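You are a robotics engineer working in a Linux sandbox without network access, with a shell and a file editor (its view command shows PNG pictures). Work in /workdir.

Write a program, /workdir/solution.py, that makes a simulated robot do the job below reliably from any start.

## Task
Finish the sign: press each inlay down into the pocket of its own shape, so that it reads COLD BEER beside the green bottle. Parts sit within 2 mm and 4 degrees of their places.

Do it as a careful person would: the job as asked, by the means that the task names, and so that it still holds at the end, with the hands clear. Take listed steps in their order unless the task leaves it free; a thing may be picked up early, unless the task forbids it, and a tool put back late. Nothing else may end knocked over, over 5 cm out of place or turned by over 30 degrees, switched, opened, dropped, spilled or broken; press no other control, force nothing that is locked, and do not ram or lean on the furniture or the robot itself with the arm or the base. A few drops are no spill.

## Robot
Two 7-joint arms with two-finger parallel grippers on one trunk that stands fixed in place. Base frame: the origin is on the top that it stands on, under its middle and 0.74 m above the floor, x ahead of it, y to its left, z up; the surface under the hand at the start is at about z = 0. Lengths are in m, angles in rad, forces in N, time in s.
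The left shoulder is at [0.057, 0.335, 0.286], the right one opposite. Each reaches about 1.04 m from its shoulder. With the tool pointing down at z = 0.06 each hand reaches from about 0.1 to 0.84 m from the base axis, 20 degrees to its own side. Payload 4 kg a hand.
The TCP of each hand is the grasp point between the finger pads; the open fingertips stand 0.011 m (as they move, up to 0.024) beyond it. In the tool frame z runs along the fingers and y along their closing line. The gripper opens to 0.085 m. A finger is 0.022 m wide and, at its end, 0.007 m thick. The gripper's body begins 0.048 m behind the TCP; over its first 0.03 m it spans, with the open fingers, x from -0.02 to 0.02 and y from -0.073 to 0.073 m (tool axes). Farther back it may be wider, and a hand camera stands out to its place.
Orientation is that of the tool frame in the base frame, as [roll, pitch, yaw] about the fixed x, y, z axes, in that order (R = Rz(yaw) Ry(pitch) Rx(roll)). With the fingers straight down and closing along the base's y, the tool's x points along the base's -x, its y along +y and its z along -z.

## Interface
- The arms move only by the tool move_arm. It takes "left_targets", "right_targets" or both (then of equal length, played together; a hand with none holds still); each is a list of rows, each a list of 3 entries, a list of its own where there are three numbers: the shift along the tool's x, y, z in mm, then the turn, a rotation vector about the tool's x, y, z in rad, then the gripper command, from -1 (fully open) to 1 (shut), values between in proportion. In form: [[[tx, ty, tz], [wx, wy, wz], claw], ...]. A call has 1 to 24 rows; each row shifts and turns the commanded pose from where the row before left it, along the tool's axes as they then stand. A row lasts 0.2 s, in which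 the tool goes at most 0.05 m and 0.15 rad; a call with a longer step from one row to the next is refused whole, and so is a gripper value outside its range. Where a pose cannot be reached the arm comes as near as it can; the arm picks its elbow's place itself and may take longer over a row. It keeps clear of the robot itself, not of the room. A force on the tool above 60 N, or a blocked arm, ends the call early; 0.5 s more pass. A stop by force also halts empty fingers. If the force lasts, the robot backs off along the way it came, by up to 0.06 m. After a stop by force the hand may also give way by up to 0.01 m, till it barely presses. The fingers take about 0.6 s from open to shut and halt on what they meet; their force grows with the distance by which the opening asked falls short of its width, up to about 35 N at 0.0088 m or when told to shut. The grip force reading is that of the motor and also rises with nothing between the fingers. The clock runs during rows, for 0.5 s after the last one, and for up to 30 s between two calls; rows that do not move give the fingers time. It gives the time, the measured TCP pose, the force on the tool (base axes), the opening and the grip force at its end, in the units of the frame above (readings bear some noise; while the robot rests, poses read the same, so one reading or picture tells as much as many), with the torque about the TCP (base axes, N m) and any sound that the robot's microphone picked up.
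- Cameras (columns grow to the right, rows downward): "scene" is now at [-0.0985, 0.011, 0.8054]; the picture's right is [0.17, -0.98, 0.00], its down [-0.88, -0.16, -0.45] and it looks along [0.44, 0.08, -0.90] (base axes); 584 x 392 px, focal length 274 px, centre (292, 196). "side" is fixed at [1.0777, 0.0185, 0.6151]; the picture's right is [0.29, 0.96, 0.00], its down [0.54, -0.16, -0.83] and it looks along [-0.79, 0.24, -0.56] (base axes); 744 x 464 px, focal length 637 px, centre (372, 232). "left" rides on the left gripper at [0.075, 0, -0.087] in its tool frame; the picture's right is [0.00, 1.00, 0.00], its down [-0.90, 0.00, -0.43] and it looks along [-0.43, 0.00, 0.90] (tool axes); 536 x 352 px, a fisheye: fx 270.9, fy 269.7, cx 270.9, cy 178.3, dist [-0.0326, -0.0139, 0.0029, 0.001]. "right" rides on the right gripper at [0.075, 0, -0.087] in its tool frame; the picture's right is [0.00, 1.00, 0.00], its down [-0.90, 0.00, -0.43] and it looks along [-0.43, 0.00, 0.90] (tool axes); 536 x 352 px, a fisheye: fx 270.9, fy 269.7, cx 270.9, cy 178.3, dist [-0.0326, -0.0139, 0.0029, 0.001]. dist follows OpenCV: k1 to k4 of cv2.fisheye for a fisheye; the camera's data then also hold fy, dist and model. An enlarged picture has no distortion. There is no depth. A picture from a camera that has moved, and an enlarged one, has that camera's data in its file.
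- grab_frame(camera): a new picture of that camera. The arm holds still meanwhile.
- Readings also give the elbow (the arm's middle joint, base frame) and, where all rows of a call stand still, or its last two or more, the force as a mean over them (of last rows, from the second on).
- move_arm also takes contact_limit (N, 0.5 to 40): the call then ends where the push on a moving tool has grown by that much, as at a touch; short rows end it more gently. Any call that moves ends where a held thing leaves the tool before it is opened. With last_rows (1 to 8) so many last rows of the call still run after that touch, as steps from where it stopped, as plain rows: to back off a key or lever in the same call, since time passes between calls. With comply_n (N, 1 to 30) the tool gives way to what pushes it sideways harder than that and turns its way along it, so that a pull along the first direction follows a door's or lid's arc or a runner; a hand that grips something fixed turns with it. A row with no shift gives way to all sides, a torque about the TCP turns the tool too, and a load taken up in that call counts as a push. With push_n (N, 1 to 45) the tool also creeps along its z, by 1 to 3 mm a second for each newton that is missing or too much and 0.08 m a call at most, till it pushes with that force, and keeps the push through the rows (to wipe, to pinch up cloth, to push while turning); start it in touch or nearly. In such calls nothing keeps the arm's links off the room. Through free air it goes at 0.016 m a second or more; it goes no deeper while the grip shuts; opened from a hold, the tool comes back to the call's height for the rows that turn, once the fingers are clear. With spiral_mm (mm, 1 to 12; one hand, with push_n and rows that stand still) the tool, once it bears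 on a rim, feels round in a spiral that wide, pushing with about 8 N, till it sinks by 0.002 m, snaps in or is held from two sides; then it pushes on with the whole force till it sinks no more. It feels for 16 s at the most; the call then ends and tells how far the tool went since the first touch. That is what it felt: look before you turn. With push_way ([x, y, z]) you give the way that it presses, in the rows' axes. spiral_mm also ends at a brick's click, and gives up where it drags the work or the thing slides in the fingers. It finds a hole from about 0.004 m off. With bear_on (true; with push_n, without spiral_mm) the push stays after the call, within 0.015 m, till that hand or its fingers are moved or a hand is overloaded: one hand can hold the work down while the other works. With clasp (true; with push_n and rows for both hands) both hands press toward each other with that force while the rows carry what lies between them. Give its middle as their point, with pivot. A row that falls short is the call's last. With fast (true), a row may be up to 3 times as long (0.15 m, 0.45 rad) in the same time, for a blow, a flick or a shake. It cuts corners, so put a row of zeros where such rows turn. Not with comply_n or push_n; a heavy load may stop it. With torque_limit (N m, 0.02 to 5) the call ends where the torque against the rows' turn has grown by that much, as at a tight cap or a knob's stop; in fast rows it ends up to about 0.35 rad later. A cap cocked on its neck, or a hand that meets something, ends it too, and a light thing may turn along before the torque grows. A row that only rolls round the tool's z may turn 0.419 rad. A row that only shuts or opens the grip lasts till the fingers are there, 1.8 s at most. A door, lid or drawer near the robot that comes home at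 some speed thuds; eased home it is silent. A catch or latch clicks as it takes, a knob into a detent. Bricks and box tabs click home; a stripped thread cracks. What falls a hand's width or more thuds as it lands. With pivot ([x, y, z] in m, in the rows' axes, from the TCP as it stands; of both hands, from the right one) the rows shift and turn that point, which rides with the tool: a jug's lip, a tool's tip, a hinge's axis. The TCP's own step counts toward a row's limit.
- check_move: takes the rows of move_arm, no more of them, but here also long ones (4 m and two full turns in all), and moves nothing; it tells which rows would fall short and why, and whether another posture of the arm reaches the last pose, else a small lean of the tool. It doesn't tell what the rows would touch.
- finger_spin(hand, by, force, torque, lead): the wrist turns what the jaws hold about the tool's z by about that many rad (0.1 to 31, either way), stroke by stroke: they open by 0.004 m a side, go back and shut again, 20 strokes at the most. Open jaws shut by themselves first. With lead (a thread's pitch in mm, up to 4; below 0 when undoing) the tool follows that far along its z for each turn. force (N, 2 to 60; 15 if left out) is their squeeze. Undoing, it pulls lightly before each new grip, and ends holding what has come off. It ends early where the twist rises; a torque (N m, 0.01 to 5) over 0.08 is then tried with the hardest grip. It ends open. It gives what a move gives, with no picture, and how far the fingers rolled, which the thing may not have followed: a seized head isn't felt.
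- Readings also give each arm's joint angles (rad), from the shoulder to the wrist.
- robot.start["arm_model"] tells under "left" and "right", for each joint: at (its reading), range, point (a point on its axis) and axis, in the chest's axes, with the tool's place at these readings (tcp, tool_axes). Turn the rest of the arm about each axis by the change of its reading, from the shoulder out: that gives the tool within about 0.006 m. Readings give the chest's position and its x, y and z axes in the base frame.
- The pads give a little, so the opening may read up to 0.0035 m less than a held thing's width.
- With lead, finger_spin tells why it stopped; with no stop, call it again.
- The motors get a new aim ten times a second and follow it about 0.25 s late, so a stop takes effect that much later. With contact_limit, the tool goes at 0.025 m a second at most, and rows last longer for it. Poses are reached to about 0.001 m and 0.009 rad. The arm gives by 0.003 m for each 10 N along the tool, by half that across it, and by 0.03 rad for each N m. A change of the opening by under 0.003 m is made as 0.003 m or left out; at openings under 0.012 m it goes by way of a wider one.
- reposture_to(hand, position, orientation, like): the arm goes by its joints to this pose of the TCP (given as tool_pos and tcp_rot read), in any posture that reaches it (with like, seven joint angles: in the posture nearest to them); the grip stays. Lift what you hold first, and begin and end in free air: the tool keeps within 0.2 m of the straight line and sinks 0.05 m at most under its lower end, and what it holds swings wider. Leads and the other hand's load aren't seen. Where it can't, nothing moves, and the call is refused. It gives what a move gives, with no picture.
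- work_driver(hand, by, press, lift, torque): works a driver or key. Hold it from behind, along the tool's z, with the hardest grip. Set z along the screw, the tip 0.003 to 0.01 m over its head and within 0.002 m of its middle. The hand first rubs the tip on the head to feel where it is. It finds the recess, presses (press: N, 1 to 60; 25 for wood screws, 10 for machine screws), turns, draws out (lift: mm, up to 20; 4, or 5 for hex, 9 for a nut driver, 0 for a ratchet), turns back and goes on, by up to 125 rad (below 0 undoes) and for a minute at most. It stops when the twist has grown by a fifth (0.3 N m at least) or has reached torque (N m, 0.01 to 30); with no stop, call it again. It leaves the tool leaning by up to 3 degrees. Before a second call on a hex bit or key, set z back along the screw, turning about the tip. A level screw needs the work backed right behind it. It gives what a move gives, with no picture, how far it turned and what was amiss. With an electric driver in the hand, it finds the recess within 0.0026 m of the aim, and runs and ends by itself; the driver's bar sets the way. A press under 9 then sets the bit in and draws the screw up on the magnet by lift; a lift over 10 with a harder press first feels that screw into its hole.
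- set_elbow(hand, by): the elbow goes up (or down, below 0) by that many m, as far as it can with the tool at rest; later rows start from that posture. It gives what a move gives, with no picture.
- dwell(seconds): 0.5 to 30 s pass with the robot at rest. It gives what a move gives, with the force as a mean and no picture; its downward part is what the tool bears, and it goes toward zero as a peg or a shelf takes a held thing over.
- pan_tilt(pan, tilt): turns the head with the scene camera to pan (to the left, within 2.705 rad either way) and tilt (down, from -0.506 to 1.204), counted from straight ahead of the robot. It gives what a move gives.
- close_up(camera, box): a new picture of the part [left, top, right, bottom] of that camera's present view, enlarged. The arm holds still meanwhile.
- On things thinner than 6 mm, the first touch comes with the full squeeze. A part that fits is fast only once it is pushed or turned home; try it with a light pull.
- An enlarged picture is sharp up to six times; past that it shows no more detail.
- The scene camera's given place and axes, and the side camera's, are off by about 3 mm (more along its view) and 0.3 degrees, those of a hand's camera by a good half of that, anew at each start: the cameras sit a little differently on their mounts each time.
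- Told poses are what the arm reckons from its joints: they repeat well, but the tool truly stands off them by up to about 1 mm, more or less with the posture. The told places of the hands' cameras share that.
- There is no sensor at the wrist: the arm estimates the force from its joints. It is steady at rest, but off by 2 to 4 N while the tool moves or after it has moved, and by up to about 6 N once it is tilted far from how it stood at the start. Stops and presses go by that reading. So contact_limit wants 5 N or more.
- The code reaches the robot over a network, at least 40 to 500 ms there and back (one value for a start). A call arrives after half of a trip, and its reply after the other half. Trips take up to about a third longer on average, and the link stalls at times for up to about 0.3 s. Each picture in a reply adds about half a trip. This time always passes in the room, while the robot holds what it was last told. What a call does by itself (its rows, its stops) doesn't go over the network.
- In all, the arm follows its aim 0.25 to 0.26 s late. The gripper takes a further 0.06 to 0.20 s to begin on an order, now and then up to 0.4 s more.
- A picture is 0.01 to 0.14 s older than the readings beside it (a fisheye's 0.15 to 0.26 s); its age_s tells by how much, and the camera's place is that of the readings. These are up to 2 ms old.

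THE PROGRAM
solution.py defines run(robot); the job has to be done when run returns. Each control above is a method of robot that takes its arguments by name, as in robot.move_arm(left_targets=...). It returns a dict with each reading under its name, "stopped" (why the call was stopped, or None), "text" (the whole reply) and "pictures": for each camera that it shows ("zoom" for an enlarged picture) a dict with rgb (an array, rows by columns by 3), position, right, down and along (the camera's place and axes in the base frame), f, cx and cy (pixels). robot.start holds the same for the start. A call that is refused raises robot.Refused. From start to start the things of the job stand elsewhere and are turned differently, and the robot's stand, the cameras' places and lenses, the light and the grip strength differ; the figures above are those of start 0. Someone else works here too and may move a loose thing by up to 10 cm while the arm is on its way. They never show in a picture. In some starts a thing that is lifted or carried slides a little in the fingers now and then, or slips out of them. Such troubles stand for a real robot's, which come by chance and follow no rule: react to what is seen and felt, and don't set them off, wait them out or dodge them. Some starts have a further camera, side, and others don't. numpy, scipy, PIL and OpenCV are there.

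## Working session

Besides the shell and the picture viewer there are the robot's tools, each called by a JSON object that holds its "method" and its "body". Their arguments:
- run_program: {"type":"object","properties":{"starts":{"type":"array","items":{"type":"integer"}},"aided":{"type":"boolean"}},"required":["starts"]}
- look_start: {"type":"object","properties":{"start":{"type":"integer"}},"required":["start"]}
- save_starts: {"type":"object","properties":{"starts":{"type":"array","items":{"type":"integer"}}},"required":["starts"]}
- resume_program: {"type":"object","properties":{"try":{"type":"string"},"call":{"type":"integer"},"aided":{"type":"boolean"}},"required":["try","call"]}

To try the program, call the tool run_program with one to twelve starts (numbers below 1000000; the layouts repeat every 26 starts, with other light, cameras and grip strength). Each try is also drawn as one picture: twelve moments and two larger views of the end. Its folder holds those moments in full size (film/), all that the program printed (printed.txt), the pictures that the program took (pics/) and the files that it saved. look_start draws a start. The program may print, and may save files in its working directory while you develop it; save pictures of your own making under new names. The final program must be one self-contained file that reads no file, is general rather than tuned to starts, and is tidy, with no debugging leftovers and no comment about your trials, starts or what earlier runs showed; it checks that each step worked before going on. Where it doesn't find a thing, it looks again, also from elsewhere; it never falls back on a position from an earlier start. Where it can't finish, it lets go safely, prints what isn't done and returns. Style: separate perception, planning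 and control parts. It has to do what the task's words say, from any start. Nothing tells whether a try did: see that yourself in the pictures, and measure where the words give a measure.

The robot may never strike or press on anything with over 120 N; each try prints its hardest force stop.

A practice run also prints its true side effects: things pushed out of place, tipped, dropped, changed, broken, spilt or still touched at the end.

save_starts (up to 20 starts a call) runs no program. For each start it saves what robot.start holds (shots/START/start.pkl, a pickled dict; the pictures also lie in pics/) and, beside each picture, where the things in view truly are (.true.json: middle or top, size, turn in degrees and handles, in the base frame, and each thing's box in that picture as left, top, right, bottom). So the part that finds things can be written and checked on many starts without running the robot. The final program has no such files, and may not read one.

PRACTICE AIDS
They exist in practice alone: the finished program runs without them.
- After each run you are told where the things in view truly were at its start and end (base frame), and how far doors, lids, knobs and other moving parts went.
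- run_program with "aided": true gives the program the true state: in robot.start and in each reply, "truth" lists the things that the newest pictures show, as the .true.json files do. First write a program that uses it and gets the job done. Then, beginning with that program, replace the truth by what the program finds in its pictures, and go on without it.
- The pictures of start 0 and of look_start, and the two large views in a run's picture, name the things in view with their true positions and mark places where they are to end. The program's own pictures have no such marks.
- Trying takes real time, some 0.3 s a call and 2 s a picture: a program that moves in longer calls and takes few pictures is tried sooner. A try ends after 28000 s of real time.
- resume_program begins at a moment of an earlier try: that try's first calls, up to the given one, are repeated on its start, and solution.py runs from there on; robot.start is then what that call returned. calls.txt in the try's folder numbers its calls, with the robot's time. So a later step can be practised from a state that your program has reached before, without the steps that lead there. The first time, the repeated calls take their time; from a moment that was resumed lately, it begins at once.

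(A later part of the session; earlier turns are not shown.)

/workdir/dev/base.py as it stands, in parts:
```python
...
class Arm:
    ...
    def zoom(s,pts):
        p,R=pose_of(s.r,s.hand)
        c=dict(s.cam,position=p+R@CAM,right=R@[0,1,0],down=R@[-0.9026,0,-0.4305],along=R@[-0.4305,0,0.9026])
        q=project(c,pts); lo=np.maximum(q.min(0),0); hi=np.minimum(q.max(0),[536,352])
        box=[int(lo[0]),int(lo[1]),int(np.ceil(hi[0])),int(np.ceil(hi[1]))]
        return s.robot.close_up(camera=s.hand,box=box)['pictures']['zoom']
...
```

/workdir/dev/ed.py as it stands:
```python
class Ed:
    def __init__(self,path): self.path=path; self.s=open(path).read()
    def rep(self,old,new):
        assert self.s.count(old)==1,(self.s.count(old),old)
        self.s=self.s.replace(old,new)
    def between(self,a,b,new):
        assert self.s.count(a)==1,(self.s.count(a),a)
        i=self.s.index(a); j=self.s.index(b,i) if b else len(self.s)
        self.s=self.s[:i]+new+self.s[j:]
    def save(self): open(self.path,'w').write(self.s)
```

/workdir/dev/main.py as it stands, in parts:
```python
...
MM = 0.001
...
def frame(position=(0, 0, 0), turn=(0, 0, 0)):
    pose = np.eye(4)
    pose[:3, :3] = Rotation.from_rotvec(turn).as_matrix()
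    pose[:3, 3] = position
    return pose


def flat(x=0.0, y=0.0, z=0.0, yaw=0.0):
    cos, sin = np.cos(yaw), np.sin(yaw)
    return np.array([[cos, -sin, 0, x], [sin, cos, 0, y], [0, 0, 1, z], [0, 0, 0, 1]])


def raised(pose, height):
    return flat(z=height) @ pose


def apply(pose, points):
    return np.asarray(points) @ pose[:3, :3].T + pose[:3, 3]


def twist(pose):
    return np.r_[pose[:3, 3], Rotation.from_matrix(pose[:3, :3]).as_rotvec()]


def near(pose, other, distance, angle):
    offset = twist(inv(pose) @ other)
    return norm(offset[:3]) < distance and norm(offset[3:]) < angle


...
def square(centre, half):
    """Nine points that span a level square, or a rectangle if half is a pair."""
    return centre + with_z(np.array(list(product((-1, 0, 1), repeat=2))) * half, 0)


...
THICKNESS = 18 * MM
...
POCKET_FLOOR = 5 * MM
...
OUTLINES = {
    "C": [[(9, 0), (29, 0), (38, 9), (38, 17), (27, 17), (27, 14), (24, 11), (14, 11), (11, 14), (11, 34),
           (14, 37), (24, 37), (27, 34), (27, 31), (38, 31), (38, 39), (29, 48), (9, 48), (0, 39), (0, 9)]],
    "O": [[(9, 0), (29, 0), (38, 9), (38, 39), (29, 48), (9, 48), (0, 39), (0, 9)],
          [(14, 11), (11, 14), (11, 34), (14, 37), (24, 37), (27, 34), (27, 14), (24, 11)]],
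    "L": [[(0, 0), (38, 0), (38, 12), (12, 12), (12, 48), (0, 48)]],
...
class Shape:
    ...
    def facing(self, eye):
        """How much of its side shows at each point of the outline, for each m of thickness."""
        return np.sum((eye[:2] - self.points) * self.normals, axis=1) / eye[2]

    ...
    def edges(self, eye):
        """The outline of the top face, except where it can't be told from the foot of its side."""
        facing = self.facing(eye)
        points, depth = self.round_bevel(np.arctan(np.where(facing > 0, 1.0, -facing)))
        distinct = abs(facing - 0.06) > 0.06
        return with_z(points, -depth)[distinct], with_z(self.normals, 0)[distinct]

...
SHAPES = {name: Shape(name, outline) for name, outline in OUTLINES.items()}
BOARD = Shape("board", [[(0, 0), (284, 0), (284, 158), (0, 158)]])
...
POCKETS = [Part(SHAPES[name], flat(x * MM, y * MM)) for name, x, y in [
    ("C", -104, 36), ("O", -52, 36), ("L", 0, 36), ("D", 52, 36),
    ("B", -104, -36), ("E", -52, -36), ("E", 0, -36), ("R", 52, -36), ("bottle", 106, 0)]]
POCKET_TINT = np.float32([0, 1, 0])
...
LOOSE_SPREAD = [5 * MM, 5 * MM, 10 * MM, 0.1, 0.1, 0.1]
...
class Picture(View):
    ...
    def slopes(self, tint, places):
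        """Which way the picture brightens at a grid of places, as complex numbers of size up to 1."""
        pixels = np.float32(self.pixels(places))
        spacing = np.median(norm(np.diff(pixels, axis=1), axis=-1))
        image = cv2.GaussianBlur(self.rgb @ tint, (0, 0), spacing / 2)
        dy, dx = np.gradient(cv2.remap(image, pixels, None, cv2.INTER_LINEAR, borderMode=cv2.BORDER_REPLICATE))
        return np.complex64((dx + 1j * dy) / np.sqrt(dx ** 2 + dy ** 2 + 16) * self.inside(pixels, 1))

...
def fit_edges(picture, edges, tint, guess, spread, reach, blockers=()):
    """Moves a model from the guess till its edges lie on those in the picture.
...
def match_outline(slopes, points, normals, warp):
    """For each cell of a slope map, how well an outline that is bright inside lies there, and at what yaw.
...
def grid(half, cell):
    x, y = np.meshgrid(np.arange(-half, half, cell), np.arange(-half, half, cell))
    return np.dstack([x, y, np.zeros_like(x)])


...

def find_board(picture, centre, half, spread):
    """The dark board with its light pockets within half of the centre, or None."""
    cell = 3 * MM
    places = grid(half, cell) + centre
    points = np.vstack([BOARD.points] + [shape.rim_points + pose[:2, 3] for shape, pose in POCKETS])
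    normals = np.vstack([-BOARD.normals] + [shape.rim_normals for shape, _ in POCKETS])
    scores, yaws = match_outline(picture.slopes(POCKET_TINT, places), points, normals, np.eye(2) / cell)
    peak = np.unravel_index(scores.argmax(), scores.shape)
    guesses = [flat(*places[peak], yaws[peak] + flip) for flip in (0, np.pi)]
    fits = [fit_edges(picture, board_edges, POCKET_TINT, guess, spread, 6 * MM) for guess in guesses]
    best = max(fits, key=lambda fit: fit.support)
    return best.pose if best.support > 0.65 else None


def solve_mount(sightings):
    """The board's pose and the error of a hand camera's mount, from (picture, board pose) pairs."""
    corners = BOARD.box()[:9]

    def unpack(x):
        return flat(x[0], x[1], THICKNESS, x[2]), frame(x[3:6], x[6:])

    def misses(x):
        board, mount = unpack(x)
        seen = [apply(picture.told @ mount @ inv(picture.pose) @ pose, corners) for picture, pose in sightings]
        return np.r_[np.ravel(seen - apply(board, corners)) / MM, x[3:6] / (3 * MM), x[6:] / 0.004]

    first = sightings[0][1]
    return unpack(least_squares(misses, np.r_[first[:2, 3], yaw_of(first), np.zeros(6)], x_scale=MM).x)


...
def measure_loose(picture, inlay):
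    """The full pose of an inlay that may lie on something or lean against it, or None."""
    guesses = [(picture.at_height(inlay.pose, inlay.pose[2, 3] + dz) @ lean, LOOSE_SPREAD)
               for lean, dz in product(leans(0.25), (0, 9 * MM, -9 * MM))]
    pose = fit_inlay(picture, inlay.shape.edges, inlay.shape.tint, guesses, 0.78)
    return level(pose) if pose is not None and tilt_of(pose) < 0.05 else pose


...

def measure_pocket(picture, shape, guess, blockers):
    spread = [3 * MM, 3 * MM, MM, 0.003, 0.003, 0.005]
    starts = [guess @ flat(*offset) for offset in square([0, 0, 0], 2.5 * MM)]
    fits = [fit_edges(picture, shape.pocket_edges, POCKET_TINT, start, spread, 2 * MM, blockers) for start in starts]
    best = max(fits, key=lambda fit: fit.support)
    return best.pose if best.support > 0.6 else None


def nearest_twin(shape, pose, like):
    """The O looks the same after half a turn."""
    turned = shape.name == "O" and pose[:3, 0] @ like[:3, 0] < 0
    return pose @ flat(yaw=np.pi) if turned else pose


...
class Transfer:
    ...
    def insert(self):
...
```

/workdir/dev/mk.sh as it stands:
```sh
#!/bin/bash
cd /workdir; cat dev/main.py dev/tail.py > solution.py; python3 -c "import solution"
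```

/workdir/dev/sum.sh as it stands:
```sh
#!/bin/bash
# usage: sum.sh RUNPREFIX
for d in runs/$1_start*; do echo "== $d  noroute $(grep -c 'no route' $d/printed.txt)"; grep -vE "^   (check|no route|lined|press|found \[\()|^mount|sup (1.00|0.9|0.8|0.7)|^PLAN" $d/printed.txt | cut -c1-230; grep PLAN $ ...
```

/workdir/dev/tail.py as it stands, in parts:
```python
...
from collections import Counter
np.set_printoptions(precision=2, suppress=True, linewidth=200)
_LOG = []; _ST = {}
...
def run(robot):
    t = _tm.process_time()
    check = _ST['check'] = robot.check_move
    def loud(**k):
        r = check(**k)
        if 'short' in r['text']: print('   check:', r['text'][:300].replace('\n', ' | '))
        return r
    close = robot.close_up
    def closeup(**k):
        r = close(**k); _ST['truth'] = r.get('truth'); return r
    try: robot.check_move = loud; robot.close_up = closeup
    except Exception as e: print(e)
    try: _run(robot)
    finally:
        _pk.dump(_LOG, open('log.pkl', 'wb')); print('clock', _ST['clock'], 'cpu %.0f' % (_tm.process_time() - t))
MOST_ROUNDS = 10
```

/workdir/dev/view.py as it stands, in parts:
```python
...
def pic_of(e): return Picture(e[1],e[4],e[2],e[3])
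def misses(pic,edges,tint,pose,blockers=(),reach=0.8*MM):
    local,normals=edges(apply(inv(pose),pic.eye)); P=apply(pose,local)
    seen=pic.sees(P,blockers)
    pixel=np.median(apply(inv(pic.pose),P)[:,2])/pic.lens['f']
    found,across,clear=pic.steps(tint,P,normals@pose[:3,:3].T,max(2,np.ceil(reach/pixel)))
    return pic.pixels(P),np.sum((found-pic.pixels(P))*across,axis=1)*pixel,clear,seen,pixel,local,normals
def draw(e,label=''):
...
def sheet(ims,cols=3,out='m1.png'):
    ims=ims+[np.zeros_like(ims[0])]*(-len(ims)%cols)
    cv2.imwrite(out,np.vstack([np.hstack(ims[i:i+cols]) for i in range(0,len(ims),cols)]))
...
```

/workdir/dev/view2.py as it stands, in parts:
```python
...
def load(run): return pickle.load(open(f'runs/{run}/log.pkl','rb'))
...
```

```bash
cd /workdir; ls runs/014_start37 runs/014_start37/pics | head -30; head -c 1500 runs/014_start37/calls.txt; python3 - <<'E'
import cv2,glob,numpy as np
fs=sorted(glob.glob('runs/014_start37/pics/*.png'))[:6]; print(fs)
ims=[]
for f in fs:
    im=np.zeros((540,584,3),np.uint8); s=cv2.imread(f)[:540,:584]; im[:s.shape[0],:s.shape[1]]=s; ims.append(im)
cv2.imwrite('m1.png',np.vstack([np.hstack(ims[:3]),np.hstack(ims[3:6])]))
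E
```

```text
runs/014_start37:
calls.txt
film
film.png
log.pkl
pics
printed.txt
solution.py

runs/014_start37/pics:
000_left.json
000_left.png
000_right.json
000_right.png
000_scene.json
000_scene.png
000_side.json
000_side.png
005_scene.json
005_scene.png
008_zoom.json
008_zoom.png
012_zoom.json
012_zoom.png
015_zoom.json
015_zoom.png
018_zoom.json
018_zoom.png
022_scene.json
022_scene.png
1 2.4 s move_arm
2 5.7 s move_arm
3 7.2 s pan_tilt
4 7.6 s grab_frame
5 14.8 s move_arm
6 15.3 s close_up
7 21.6 s move_arm
8 22.9 s move_arm
9 23.3 s close_up
10 27.9 s move_arm
11 28.3 s close_up
12 33.9 s move_arm
13 34.3 s close_up
14 40.4 s move_arm
15 41.9 s pan_tilt
16 42.3 s grab_frame
17 49.9 s move_arm
18 50.3 s close_up
19 57.4 s move_arm
20 58.7 s move_arm
21 59.1 s close_up
22 63.6 s move_arm
23 64.0 s close_up
24 69.6 s move_arm
25 70.0 s close_up
26 76.3 s move_arm
27 77.7 s pan_tilt
28 78.1 s grab_frame
29 85.2 s move_arm
30 85.6 s close_up
31 92.6 s move_arm
32 93.9 s move_arm
33 94.3 s close_up
34 98.8 s move_arm
35 99.3 s close_up
36 104.8 s move_arm
37 105.2 s close_up
38 111.5 s move_arm
39 113.0 s pan_tilt
40 113.4 s grab_frame
41 121.5 s move_arm
42 121.9 s close_up
43 128.2 s move_arm
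44 129.6 s move_arm
45 130.0 s close_up
46 134.7 s move_arm
47 135.1 s close_up
48 140.5 s move_arm
49 140.9 s close_up
50 146.5 s move_arm
51 148.0 s pan_tilt
52 148.4 s grab_frame
53 155.8 s move_arm
54 156.3 s close_up
55 162.6 s move_arm
56 163.9 s move_arm
57 164.3 s close_up
58 168.8 s move_arm
59 169.3 s close_up
60 174.8 s move_arm
61 175.2 s close_up
62 180.8 s move_arm
63 182.2 s pan_tilt
64 182.7 s grab_frame
65 189.9 s move_arm
66 190.4 s close_up
67 196.7 s move_arm
68 198.1 s move_arm
69 198.5 s close_up
70 203.0 s move_arm
71 203.4 s close_up
72 208.9 s move_arm
73 209.4 s close_up
74 215.1 s move_arm
75 216.5 s pan_tilt
76 216.9 s grab_frame
77 223.9 s mov['runs/014_start37/pics/000_left.png', 'runs/014_start37/pics/000_right.png', 'runs/014_start37/pics/000_scene.png', 'runs/014_start37/pics/000_side.png', 'runs/014_start37/pics/005_scene.png', 'runs/014_start37/pics/008_zoom.png']
```

View /workdir/m1.png

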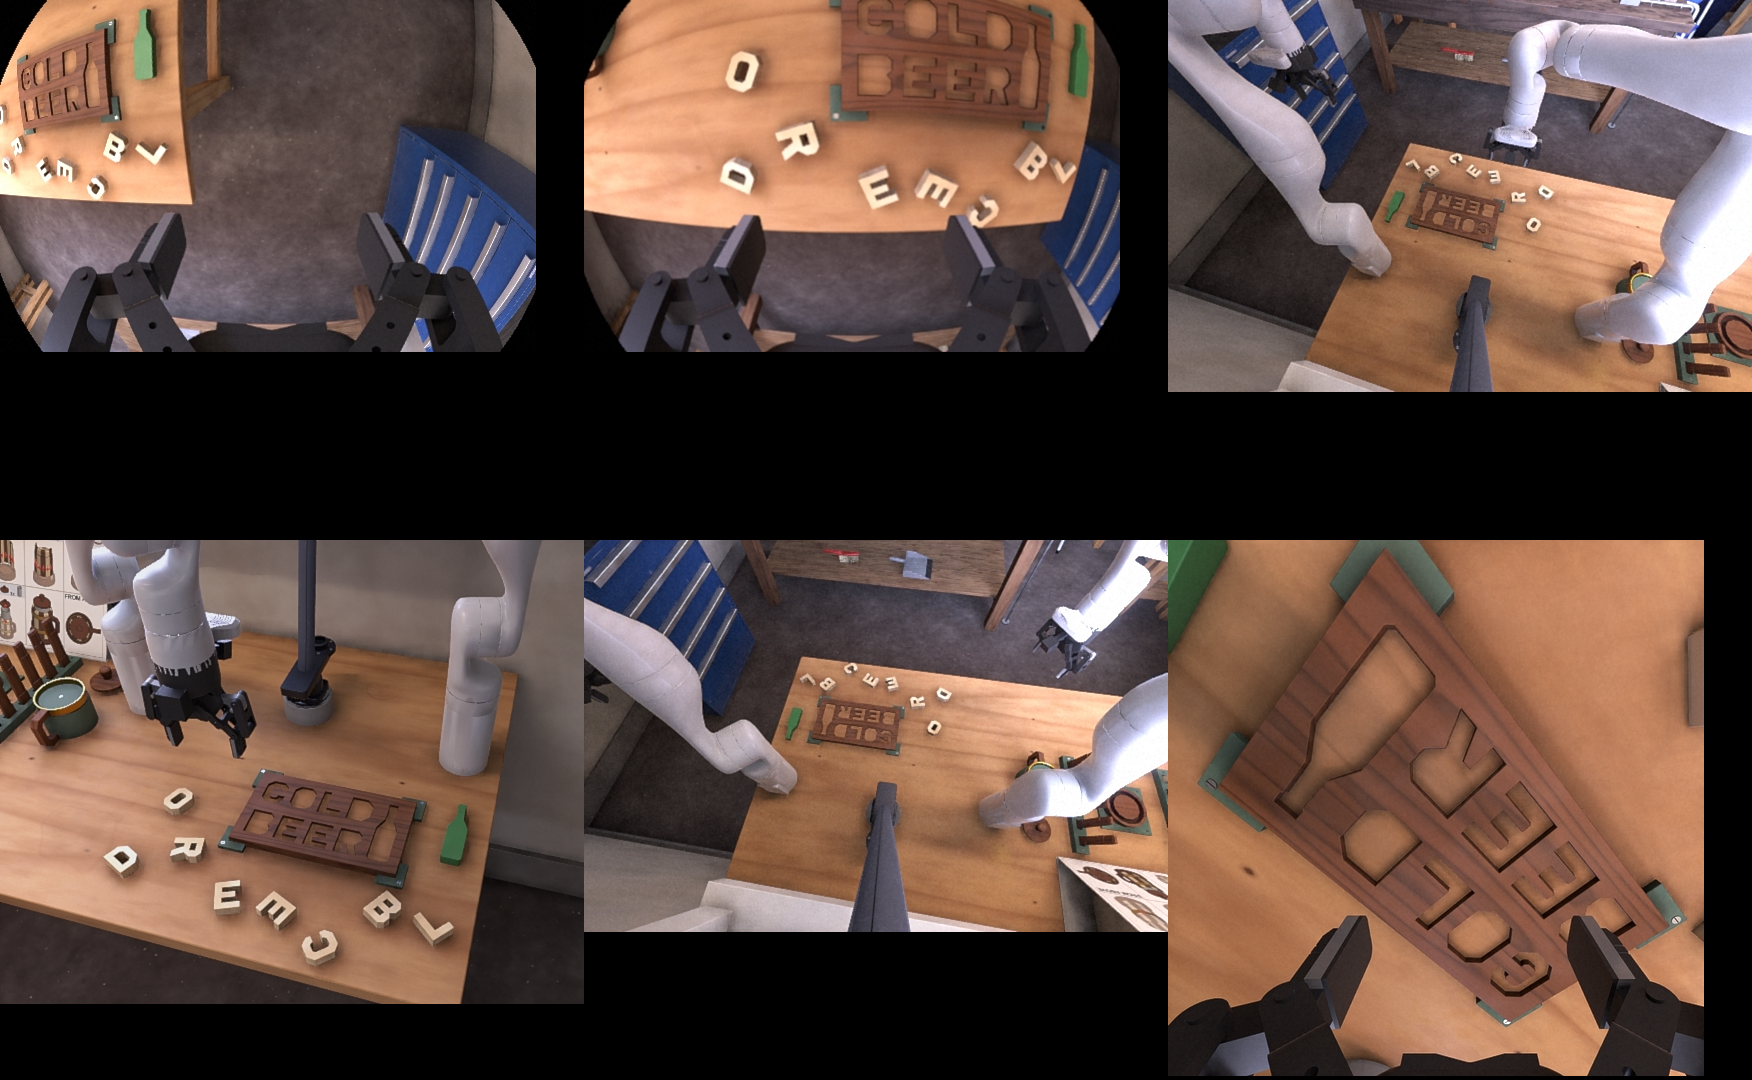

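```bash
cd /workdir; cat > dev/t18.py <<'E'
import sys,json,glob; sys.path.insert(0,'dev')
from main import *
import main
np.set_printoptions(precision=3,suppress=True,linewidth=200)
def lens(f):
    d=json.load(open(f[:-4]+'.json')); d['rgb']=cv2.imread(f)[...,::-1].copy(); return d
if __name__=='__main__':
    fs=sorted(glob.glob('runs/014_start37/pics/*zoom.png'))[:4]
    ov=Picture(lens('runs/014_start37/pics/005_scene.png'),np.eye(4))
    fe=main.fit_edges
    def loud(*a,**k):
        r=fe(*a,**k); print('    guess',twist(a[3]),'->',twist(r.pose),r.support); return r
    main.fit_edges=loud
    rough=find_board(ov,(0.35,0,THICKNESS),0.6,[0.01,0.01,1e-4,1e-4,1e-4,0.05]); print(twist(rough))
    for f in fs:
        d=lens(f); print(f,d['position'])
        p=Picture(d,np.eye(4)); print(find_board(p,rough[:3,3],0.17,[0.01,0.01,0.005,0.01,0.01,0.05]) is not None)
E
python3 dev/t18.py
```

```text
    guess [0.284 0.132 0.018 0.    0.    1.542] -> [ 0.286  0.132  0.018  0.    -0.     1.565] 0.9853629976580797
    guess [ 0.284  0.132  0.018 -0.    -0.    -1.6  ] -> [ 0.286  0.132  0.018  0.    -0.    -1.575] 0.5872365339578455
[ 0.286  0.132  0.018  0.    -0.     1.565]
runs/014_start37/pics/008_zoom.png [0.3384, 0.1861, 0.198]
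    guess [0.29  0.136 0.018 0.    0.    1.571] -> [ 0.288  0.131  0.019  0.037 -0.014  1.558] 0.344847775175644
    guess [ 0.29   0.136  0.018 -0.    -0.    -1.571] -> [ 0.289  0.135  0.019 -0.001 -0.009 -1.581] 0.13407494145199064
False
runs/014_start37/pics/012_zoom.png [0.2379, 0.0735, 0.1958]
    guess [0.278 0.133 0.018 0.    0.    1.571] -> [ 0.28   0.131  0.013  0.    -0.002  1.568] 0.4490632318501171
    guess [ 0.278  0.133  0.018 -0.    -0.    -1.571] -> [ 0.279  0.132  0.018 -0.002  0.007 -1.579] 0.1375878220140515
False
runs/014_start37/pics/015_zoom.png [0.3446, 0.0835, 0.1963]
    guess [0.29  0.133 0.018 0.    0.    1.571] -> [ 0.287  0.13   0.013  0.003 -0.002  1.568] 0.47892271662763464
    guess [ 0.29   0.133  0.018 -0.    -0.    -1.571] -> [ 0.288  0.131  0.017  0.017  0.004 -1.58 ] 0.1557377049180328
False
runs/014_start37/pics/018_zoom.png [0.2816, 0.2062, 0.1962]
    guess [0.281 0.139 0.018 0.    0.    1.542] -> [ 0.283  0.136  0.021  0.019 -0.     1.556] 0.19193154034229828
    guess [ 0.281  0.139  0.018 -0.    -0.    -1.6  ] -> [ 0.284  0.141  0.014 -0.023  0.002 -1.578] 0.20559006211180125
False
```

```bash
cd /workdir; cat > dev/t19.py <<'E'
import sys,json,glob; sys.path.insert(0,'dev')
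from t18 import *
from view import misses
fs=sorted(glob.glob('runs/014_start37/pics/*zoom.png'))[:4]
ims=[]
for f in fs[1:3]:
    d=lens(f); p=Picture(d,np.eye(4))
    for reach in (6,4,3,2):
        r=fit_edges(p,board_edges,POCKET_TINT,flat(.285,.13,.018,np.pi/2),[0.01,0.01,0.005,0.01,0.01,0.05],reach*MM); print(reach,twist(r.pose),r.support)
    q,m,c,s,px,_,_=misses(p,board_edges,POCKET_TINT,r.pose)
    im=cv2.resize(d['rgb'][...,::-1],None,fx=2,fy=2,interpolation=cv2.INTER_CUBIC)
    for a,mm,cc in zip(q[s][::2],m[s][::2],c[s][::2]):
        col=(255,0,255) if not cc else (0,255,0) if abs(mm)<max(.35*MM,px) else (0,0,255) if mm>0 else (255,128,0)
        cv2.circle(im,tuple(np.int32((a*2+.5)*16)),20,col,-1,cv2.LINE_AA,4)
    ims.append(im[:1000,:1000])
cv2.imwrite('m1.png',np.hstack(ims))
E
python3 dev/t19.py
```

```text
6 [ 0.28  0.13  0.01  0.   -0.    1.57] 0.8009367681498829
4 [ 0.28  0.13  0.01  0.   -0.    1.57] 0.8009367681498829
3 [ 0.28  0.13  0.01  0.   -0.    1.57] 0.8009367681498829
2 [ 0.28  0.13  0.01  0.   -0.    1.57] 0.8009367681498829
6 [ 0.28  0.13  0.01  0.   -0.    1.57] 0.8694379391100703
4 [ 0.28  0.13  0.01  0.   -0.    1.57] 0.8694379391100703
3 [ 0.28  0.13  0.01  0.   -0.    1.57] 0.8694379391100703
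2 [ 0.28  0.13  0.01  0.   -0.    1.57] 0.8694379391100703
```

View /workdir/m1.png

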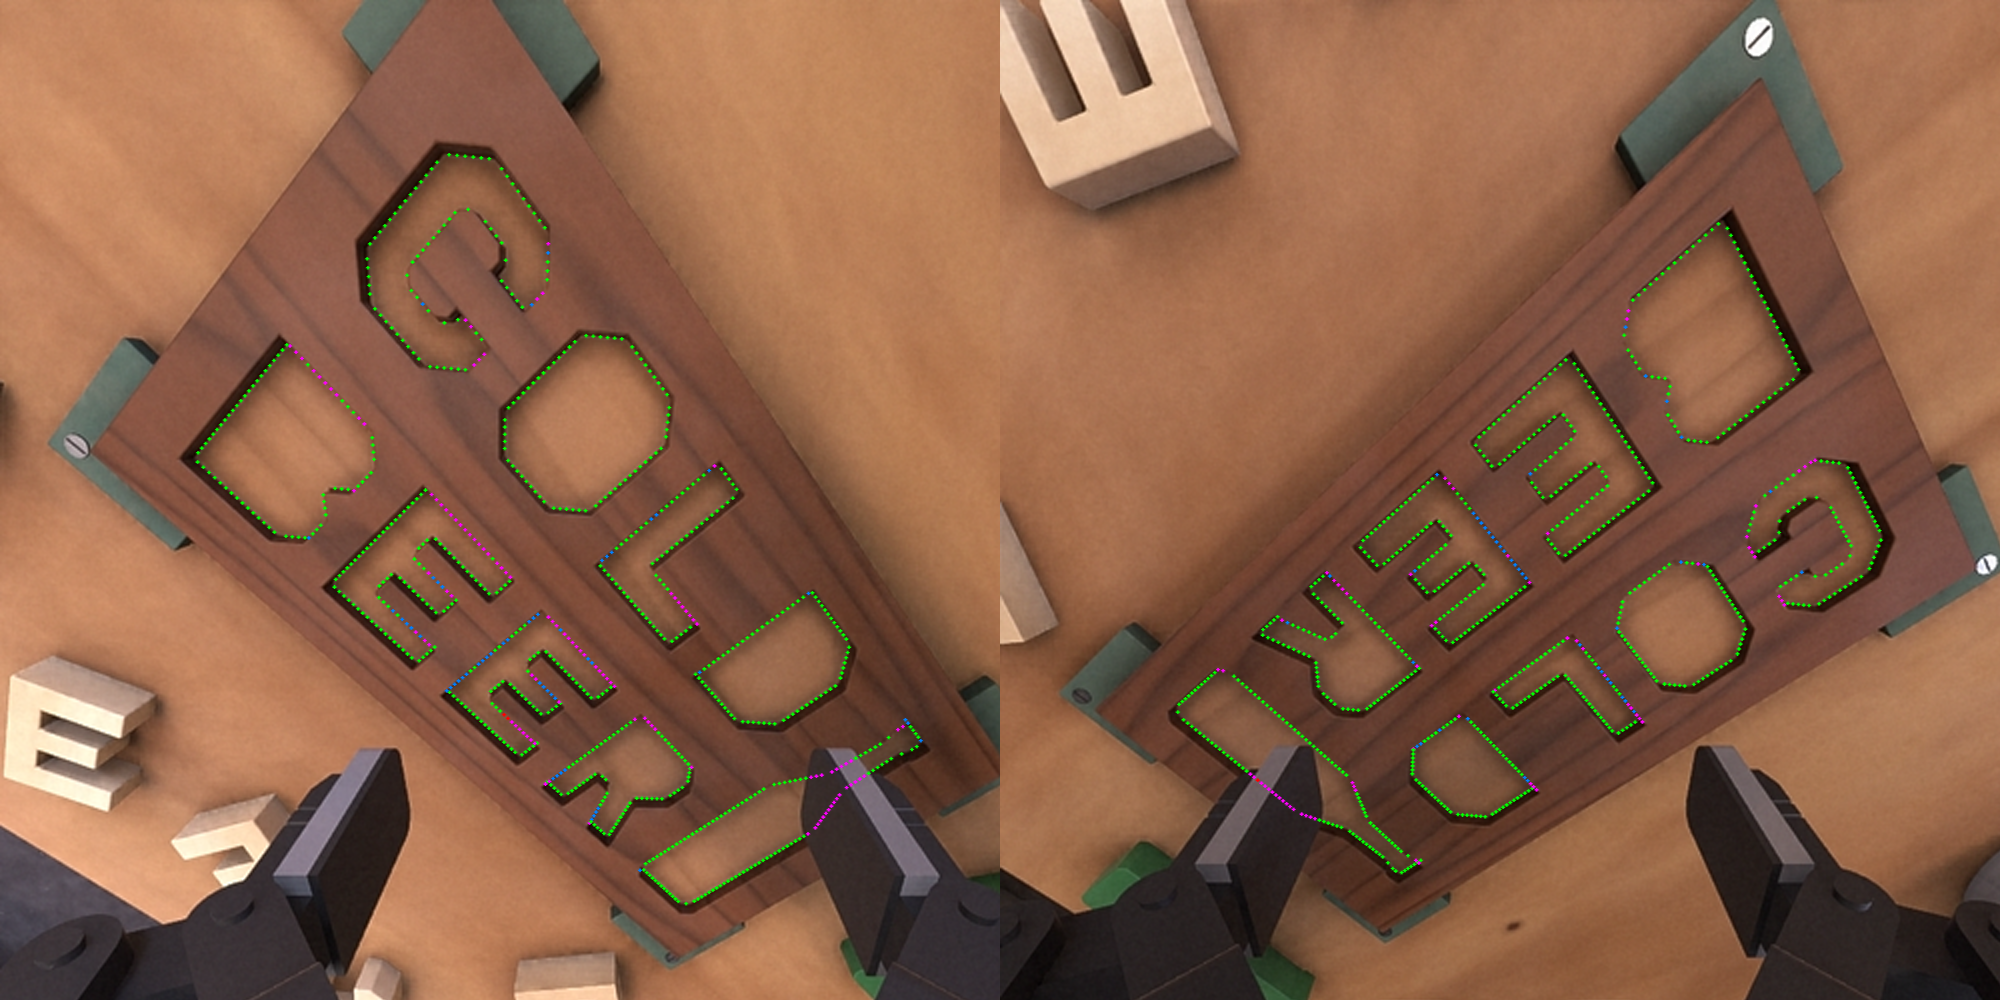

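```bash
cd /workdir; grep -hE "^the|INSPECT|left the tool" runs/014_start{26,27,28,29,33,34,35,36,38}/printed.txt | cut -c1-150; python3 - <<'E'
import sys; sys.path.insert(0,'dev')
from view import *
A=load('014_start29'); B=load('014_start36'); C=load('014_start34'); D=load('014_start33')
sheet([draw(A[48],'29'),draw(A[49],'29'),draw(B[49],'36'),draw(C[55],'34'),draw(C[57],'34'),draw(D[44],'33')])
E
```

```text
   INSPECT #5 [388. 309.  30.] [('C', 456, 226, 17, 136, 0.0), ('L', 389, 311, 17, 98, 0.06)]
the left arm did not arrive (stopped in row 1 (left hand): the force on the tool changed by as much as was asked; the commanded pose now lies on the r
the E is not in the fingers
```

View /workdir/m1.png

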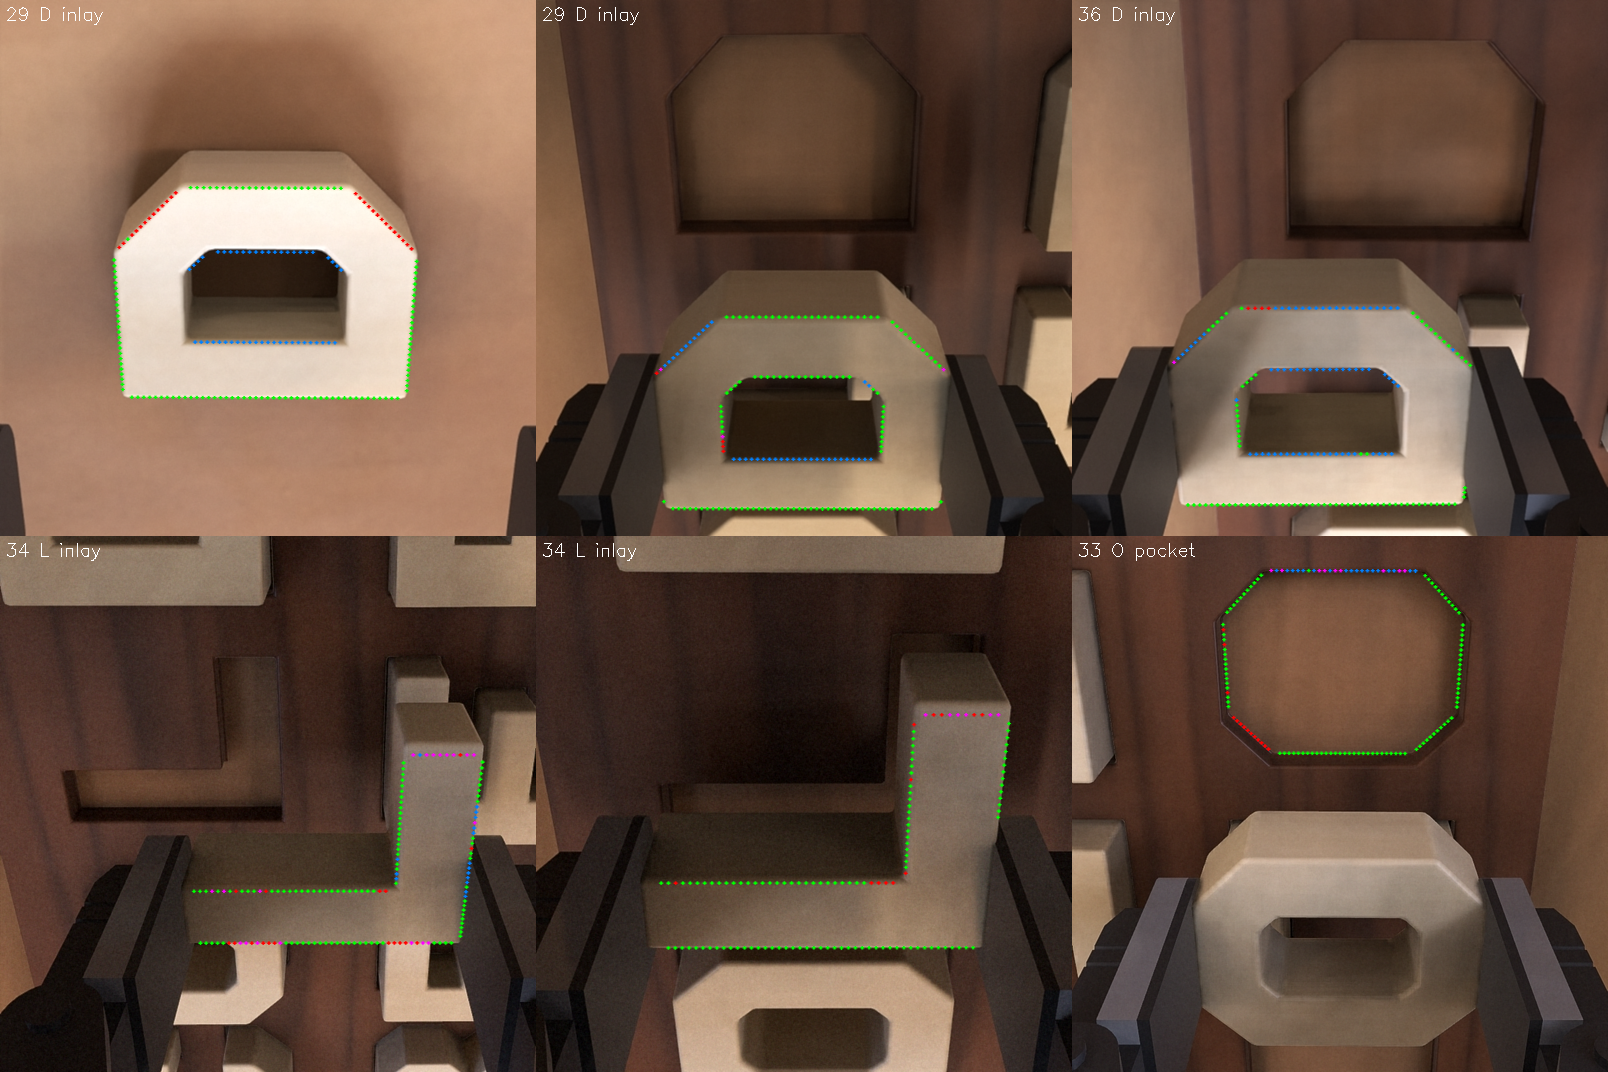

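```bash
cd /workdir; cat > dev/t20.py <<'E'
import sys,glob,pickle,os; sys.path.insert(0,'dev')
from view import *
from collections import defaultdict
if not os.path.exists('dev/all.pkl'):
    E=[]
    for f in sorted(glob.glob('runs/014_start*/log.pkl')+glob.glob('runs/010_start*/log.pkl')):
        E+=[(f.split('/')[1],i,e) for i,e in enumerate(pickle.load(open(f,'rb'))) if e[0] in('inlay','pocket','cal')]
    pickle.dump(E,open('dev/all.pkl','wb'))
E=pickle.load(open('dev/all.pkl','rb'))
R=defaultdict(lambda:defaultdict(list)); S=defaultdict(list)
for run,i,e in E:
    if e[0]!='inlay' or e[5][2] is None or list(e[5][3])!=LOOSE_SPREAD: continue
    sh=SHAPES[e[5][0]]; pic=pic_of(e)
    fit=fit_edges(pic,sh.edges,sh.tint,e[5][2],LOOSE_SPREAD,1*MM); S[sh.name].append(fit.support)
    q,m,c,s,px,local,normals=misses(pic,sh.edges,sh.tint,fit.pose)
    eye=apply(inv(fit.pose),pic.eye); facing=np.sum((eye[:2]-local[:,:2])*normals[:,:2],axis=1)/eye[2]
    for r,ring in enumerate(OUTLINES[sh.name]):
        ring=np.array(ring)*MM-sh.half
        for k,(a,b) in enumerate(zip(ring,np.roll(ring,-1,0))):
            u=(b-a)/norm(b-a); t=(local[:,:2]-a)@u; d=(local[:,:2]-a)@[u[1],-u[0]]
            on=(t>0)&(t<norm(b-a))&(abs(d)<0.7*MM)&c&s&(normals[:,:2]@[u[1],-u[0]]>0.99)
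            if on.sum()>1: R[sh.name][r,k,int(np.median(facing[on])>0)].append(np.median(m[on])/MM)
for n in R:
    print(n,'support pct',np.percentile(S[n],[0,10,50]))
    for r,ring in enumerate(OUTLINES[n]):
        print('   ',' '.join('%s:%s'%(ring[k],'/'.join('%.2f'%np.median(R[n][r,k,f]) if R[n][r,k,f] else '-' for f in (0,1))) for k in range(len(ring))).replace(', ',',').replace('0.','.'))
E
python3 dev/t20.py
```

```text
E support pct [0.88 0.97 1.  ]
    (0,0):-.00/- (38,0):-.00/.00 (38,1.5):-/- (11,1.5):.02/-.04 (11,19):.03/- (31,19):.00/-.00 (31,29):.02/- (11,29):.02/-.06 (11,37.5):-/- (38,37.5):-.00/.00 (38,48):-.00/- (0,48):-.00/.01
B support pct [1. 1. 1.]
    (0,0):-.00/- (31,0):-.00/-.02 (38,7):.00/.04 (38,18):-.03/-.03 (32,24):-.04/-.00 (38,30):.01/.01 (38,41):-.00/-.03 (31,48):-.00/- (0,48):-.00/-.00
    (11,10):.00/-.10 (11,19):.02/- (26,19):-.10/-.06 (26,10):-/-
    (11,29):-.08/-.08 (11,38):-/- (26,38):-.10/-.09 (26,29):.03/-
R support pct [1. 1. 1.]
    (0,0):.00/-.00 (11,0):-.04/-.03 (11,18):.01/.01 (18,18):-.05/-.03 (26,0):.01/.02 (38,0):-.01/-.01 (29.5,2.5):-.01/-.00 (38,30):.01/.00 (38,41):-.00/-.01 (31,48):-.00/- (0,48):.00/-.00
    (11,28):-.03/-.05 (11,38):-/-.03 (26,38):-.05/-.05 (26,28):.01/-
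O support pct [0.89 0.99 0.99]
    (9,0):.01/- (29,0):-.02/-.02 (38,9):.01/-.02 (38,39):-.02/.02 (29,48):.00/- (9,48):-.02/.01 (0,39):.01/.01 (0,9):-.05/-.01
    (14,11):.01/-.04 (11,14):.00/-.08 (11,34):.04/-.03 (14,37):-/-.01 (24,37):-.04/.08 (27,34):-.07/.08 (27,14):-.05/.06 (24,11):-/-
C support pct [0.82 0.9  0.99]
    (9,0):.01/- (29,0):-.01/.00 (38,9):.01/-.02 (38,17):-/- (27,17):-/- (27,14):-.05/.07 (24,11):-/- (14,11):.01/-.01 (11,14):-.01/-.04 (11,34):.03/.02 (14,37):-/- (24,37):-.05/.06 (27,34):-/- (27,31):-/- (38,31):.01/-.01 (38,39):-.01/.01 (29,48):-.00/- (9,48):-.02/.01 (0,39):.01/-.00 (0,9):-.06/-.01
L support pct [0.93 0.95 1.  ]
    (0,0):-.00/-.03 (38,0):-.00/.04 (38,12):-.07/- (12,12):.00/-.06 (12,48):-.00/- (0,48):-.00/.00
bottle support pct [0.95 0.97 0.99]
    (3,0):.01/.00 (31,0):-.04/- (34,3):.00/- (34,66):-.01/-.10 (24,86):-.00/- (23,110):-/- (24.5,113):-.03/- (24.5,120):.02/.04 (9.5,120):-.04/- (9.5,113):-/- (11,110):.02/- (10,86):-.01/-.05 (0,66):-.00/- (0,3):-.03/-
D support pct [0.79 0.88 0.99]
    (0,0):-.00/-.00 (27,0):-.00/.01 (38,11):-.00/-.02 (38,37):.00/-.00 (27,48):-.00/- (0,48):-.00/.01
    (11,11):.05/-.08 (11,37):-/-.01 (23,37):-.01/.12 (27,33):-.03/.05 (27,15):-.01/.13 (23,11):-.05/-.08
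```

```bash
cd /workdir; grep -B3 -A4 -hE "^the" runs/014_start{26,27,28,29,33,34,35,36,38}/printed.txt | cut -c1-330; grep -h "^mount" runs/014_start*/printed.txt | cut -c1-48 | paste - - 
```

```text
   fit E [ 0.6  0.2  0.2 -0.9 -3.8 -1.7] sup 1.00 #16
PLAN t=111 left ('B', 0, 0) cost 0.0 at [362. 347.  18.] tilt 0.00 room 11.5
   fit B [ 0. -0.  0.  0.  0.  0.] sup 1.00 #18
the left arm did not arrive (stopped in row 1 (left hand): the force on the tool changed by as much as was asked; the commanded pose now lies on the row's line, as far along as the tool got)
   found #19 [('E', 328, 79, 19, 90, 0.01), ('E', 327, 131, 19, 90, 0.01), ('B', 348, 321, 18, -60, 0.0), ('bottle', 239, 320, 19, 99, 0.0), ('D', 476, -129, 19, -145, 0.01), ('R', 361, -103, 18, -20, 0.0), ('O', 124, -101, 18, 52, 0.0), ('C', 468, 251, 18, 71, 0.0), ('L', 459, 360, 18, 97, 0.0)]
PLAN t=122 left ('B', 0, 3.141592653589793) cost 0.0 at [348. 321.  18.] tilt 0.00 room 11.5
   fit B [ 0.   0.  -0.  -0.6  0.3 -0.1] sup 1.00 #21
   fit B [-1.5 -1.1 -0.1  1.9  0.5  2. ] sup 0.81 #22
--
   fit bottle [-0.3 -0.8 -0.   7.9 -1.4 -2.6] sup 0.99 #10
PLAN t=89 right ('E', 0, 3.141592653589793) cost 0.0 at [450.  71.  18.] tilt 0.00 room 11.5
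   fit E [-0.  0. -0. -0.  0.  0.] sup 0.96 #12
the E is not in the fingers
   found #13 [('bottle', 292, 240, 19, 90, 0.0), ('B', 308, 342, 18, 176, 0.0), ('D', 426, -17, 18, -8, 0.0), ('R', 334, -180, 18, -42, 0.0), ('E', 505, -41, 18, 19, 0.0), ('O', 191, -68, 18, 67, 0.0), ('E', 491, 148, 18, -20, 0.0), ('C', 435, 178, 18, 32, 0.0), ('L', 498, 355, 18, -149, 0.0)]
PLAN t=109 right ('D', 0, 3.141592653589793) cost 0.0 at [426. -17.  18.] tilt 0.00 room 11.5
   fit D [-0.  -0.  -0.   0.2  0.  -0.1] sup 0.93 #15
   fit D [  0.8   0.4   0.4   0.2 -26.5   0.7] sup 0.74 #16
mount [-0.8  1.3  1.7  0.9 -2.7 -1.2] board [ 28	mount [-0.6  0.8 -2.6 -1.2  0.6  0.4] board [ 28
mount [-0.9  0.4  0.6 -0.2  0.7  0.5] board [ 28	mount [ 1.7  2.6 -2.7  0.5  2.5  0.9] board [ 28
mount [-0.2  0.8  0.7  0.2  1.5  0.7] board [ 28	mount [-2.3 -0.8 -0.1 -0.4  1.7  1.2] board [ 28
mount [ 0.8  1.4 -0.2 -1.1 -0.7 -0.5] board [ 28	mount [ 0.1 -0.1 -1.7 -0.6 -2.6 -1.2] board [ 28
mount [-0.3  0.8  0.9 -0.2 -0.5 -0.2] board [ 28	mount [-0.8  0.7 -5.6  1.4  2.5  1.3] board [ 28
mount [ 0.4  0.   5.1 -0.1 -0.3 -0.2] board [ 28	mount [ 0.2  0.4 -3.4 -0.4  0.9  0.4] board [ 28
mount [-1.6  1.5  2.9 -2.1 -0.3  0.1] board [ 28	mount [-0.2  0.3  0.7 -1.3  1.1  0.6] board [ 28
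mount [-0.7 -1.  -0.8  1.6 -1.3 -0.5] board [ 28	mount [ 1.4  0.1 -1.1  1.7  2.2  0.8] board [ 28
mount [-0.   0.9 -1.4 -1.1  1.6  0.8] board [ 28	mount [-0.3 -1.4 -3.7  0.5  0.2  0.1] board [ 28
```

```bash
cd /workdir; cat > dev/t21.py <<'E'
import sys,glob,pickle,os,time; sys.path.insert(0,'dev')
from view import *
from t18 import lens
import main
E=pickle.load(open('dev/all.pkl','rb'))
cal=[(run,e[1],e[2],e[3]) for run,i,e in E if e[0]=='cal' and run.startswith('014')]
for f in sorted(glob.glob('runs/014_start37/pics/*zoom.png'))[:4]:
    d=lens(f); cal.append(('37',d,None,0))
del E
SP=[0.01,0.01,0.005,0.01,0.01,0.05]
TRUE=flat(.285,.13,.018,np.pi/2)
def coarse(picture,centre,half,tint,depth):
    cell=3*MM; places=grid(half,cell)+centre
    points=np.vstack([BOARD.points]+[shape.rim_points+pose[:2,3] for shape,pose in POCKETS])
    normals=np.vstack([-BOARD.normals]+[shape.rim_normals for shape,_ in POCKETS])
    scores,yaws=match_outline(picture.slopes(tint,places-[0,0,depth]),points,normals,np.eye(2)/cell)
    peak=np.unravel_index(scores.argmax(),scores.shape)
    return flat(*places[peak],np.pi/2+(yaws[peak]-np.pi/2+np.pi/2)%np.pi-np.pi/2)
rng=np.random.default_rng(0)
from collections import defaultdict
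res=defaultdict(list)
for run,d,tool,gap in cal[int(sys.argv[1])::2]:
    p0=Picture(d,np.eye(4),tool,gap)
    ref=max((fit_edges(p0,board_edges,POCKET_TINT,raised(TRUE,z),SP,4*MM) for z in(0,.004,-.004)),key=lambda f:f.support)
    for name,tint in (('G',[0,1,0]),('G-.6B',[0,1,-.6]),('R+G-B',[.3,1,-1])):
        res['sup',name].append(fit_edges(p0,board_edges,np.float32(tint),ref.pose,SP,2*MM).support)
    for dz in (-6,6):
        err=frame(np.r_[rng.normal(0,1.5,2),dz]*MM)
        corr=inv(p0.told)@TRUE@inv(ref.pose)@p0.pose@err
        p=Picture(d,corr,tool,gap); want=p.pose@inv(p0.pose)@ref.pose
        for depth in (0,3*MM):
            g=coarse(p,TRUE[:3,3],0.17,POCKET_TINT,depth)
            fits=[fit_edges(p,board_edges,POCKET_TINT,g@flat(*o),SP,6*MM) for o in square([0,0,0],4*MM)]
            ok=[near(f.pose,want,1*MM,0.01) for f in fits]
            res['single',depth].append(ok[4]); res['multi',depth].append(ok[np.argmax([f.support for f in fits])]); res['n',depth].append(sum(ok))
for k,v in res.items(): print(k,np.mean(v).round(3),np.sort(v)[:6])
E
time (python3 dev/t21.py 0 > /tmp/a.txt & python3 dev/t21.py 1 > /tmp/b.txt; wait); cat /tmp/a.txt /tmp/b.txt
```

```text
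('sup', 'G') 0.822 [0.75  0.754 0.769 0.777 0.781 0.806]
('sup', 'G-.6B') 0.831 [0.756 0.773 0.785 0.791 0.805 0.805]
('sup', 'R+G-B') 0.812 [0.744 0.752 0.764 0.775 0.783 0.787]
('single', 0) 0.6 [False False False False False False]
('multi', 0) 1.0 [ True  True  True  True  True  True]
('n', 0) 4.25 [1 2 2 2 2 2]
('single', 0.003) 0.85 [False False False False False False]
('multi', 0.003) 1.0 [ True  True  True  True  True  True]
('n', 0.003) 5.25 [2 3 3 3 3 3]
('sup', 'G') 0.84 [0.763 0.79  0.794 0.8   0.802 0.812]
('sup', 'G-.6B') 0.846 [0.768 0.783 0.799 0.806 0.812 0.828]
('sup', 'R+G-B') 0.813 [0.717 0.754 0.771 0.774 0.776 0.796]
('single', 0) 0.7 [False False False False False False]
('multi', 0) 1.0 [ True  True  True  True  True  True]
('n', 0) 4.975 [2 2 2 2 2 3]
('single', 0.003) 0.975 [False  True  True  True  True  True]
('multi', 0.003) 1.0 [ True  True  True  True  True  True]
('n', 0.003) 5.875 [2 4 4 4 4 4]
real	1m57.774s
user	3m50.787s
sys	0m0.891s
```

```bash
cd /workdir/dev; python3 - <<'E'
from ed import Ed
e=Ed('main.py')
e.between('def find_board','def solve_mount','''def fit_pockets(picture, edges, guess, spread, pitch, blockers=()):
    """The best of the fits from nine starts round the guess; the dark walls offer many wrong edges."""
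    starts = [guess @ flat(*offset) for offset in square([0, 0, 0], pitch)]
    fits = [fit_edges(picture, edges, POCKET_TINT, start, spread, pitch, blockers) for start in starts]
    return max(fits, key=lambda fit: fit.support)


def find_board(picture, centre, half, spread):
    """The dark board with its light pockets within half of the centre, or None."""
    cell = 3 * MM
    places = grid(half, cell) + centre
    points = np.vstack([BOARD.points] + [shape.rim_points + pose[:2, 3] for shape, pose in POCKETS])
    normals = np.vstack([-BOARD.normals] + [shape.rim_normals for shape, _ in POCKETS])
    slopes = picture.slopes(POCKET_TINT, places - [0, 0, POCKET_FLOOR / 2])
    scores, yaws = match_outline(slopes, points, normals, np.eye(2) / cell)
    peak = np.unravel_index(scores.argmax(), scores.shape)
    fits = [fit_pockets(picture, board_edges, flat(*places[peak], yaws[peak] + flip), spread, 4 * MM)
            for flip in (0, np.pi)]
    best = max(fits, key=lambda fit: fit.support)
    return best.pose if best.support > 0.6 else None


''')
e.between('def measure_pocket','def nearest_twin','''def measure_pocket(picture, shape, guess, blockers):
    spread = [3 * MM, 3 * MM, MM, 0.003, 0.003, 0.005]
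    fit = fit_pockets(picture, shape.pocket_edges, guess, spread, 2.25 * MM, blockers)
    return fit.pose if fit.support > 0.6 else None


''')
e.rep("guesses, 0.78)","guesses, 0.7)")
e.save()
t=Ed('tail.py')
t.rep("np.set_printoptions(precision=2","""import builtins as _b
_DBG = []
def print(*a):
    line = ' '.join(str(x) for x in a); _DBG.append(line)
    if line.startswith(('Not done', 'All inlays', 'clock')): _b.print(line)
np.set_printoptions(precision=2""")
t.rep("print('clock', _ST['clock'], 'cpu %.0f' % (_tm.process_time() - t))","print('clock', _ST['clock'], 'cpu %.0f' % (_tm.process_time() - t)); open('debug.txt', 'w').write('\\n'.join(_DBG) + '\\n')")
t.save()
E
cd ..; sed -i 's/printed.txt/debug.txt/g' dev/sum.sh; python3 dev/t18.py | grep -v guess; rm -f runs/01[012]_*/log.pkl; dev/mk.sh
```

```text
[ 0.286  0.132  0.018  0.    -0.     1.565]
runs/014_start37/pics/008_zoom.png [0.3384, 0.1861, 0.198]
True
runs/014_start37/pics/012_zoom.png [0.2379, 0.0735, 0.1958]
True
runs/014_start37/pics/015_zoom.png [0.3446, 0.0835, 0.1963]
True
runs/014_start37/pics/018_zoom.png [0.2816, 0.2062, 0.1962]
True
```

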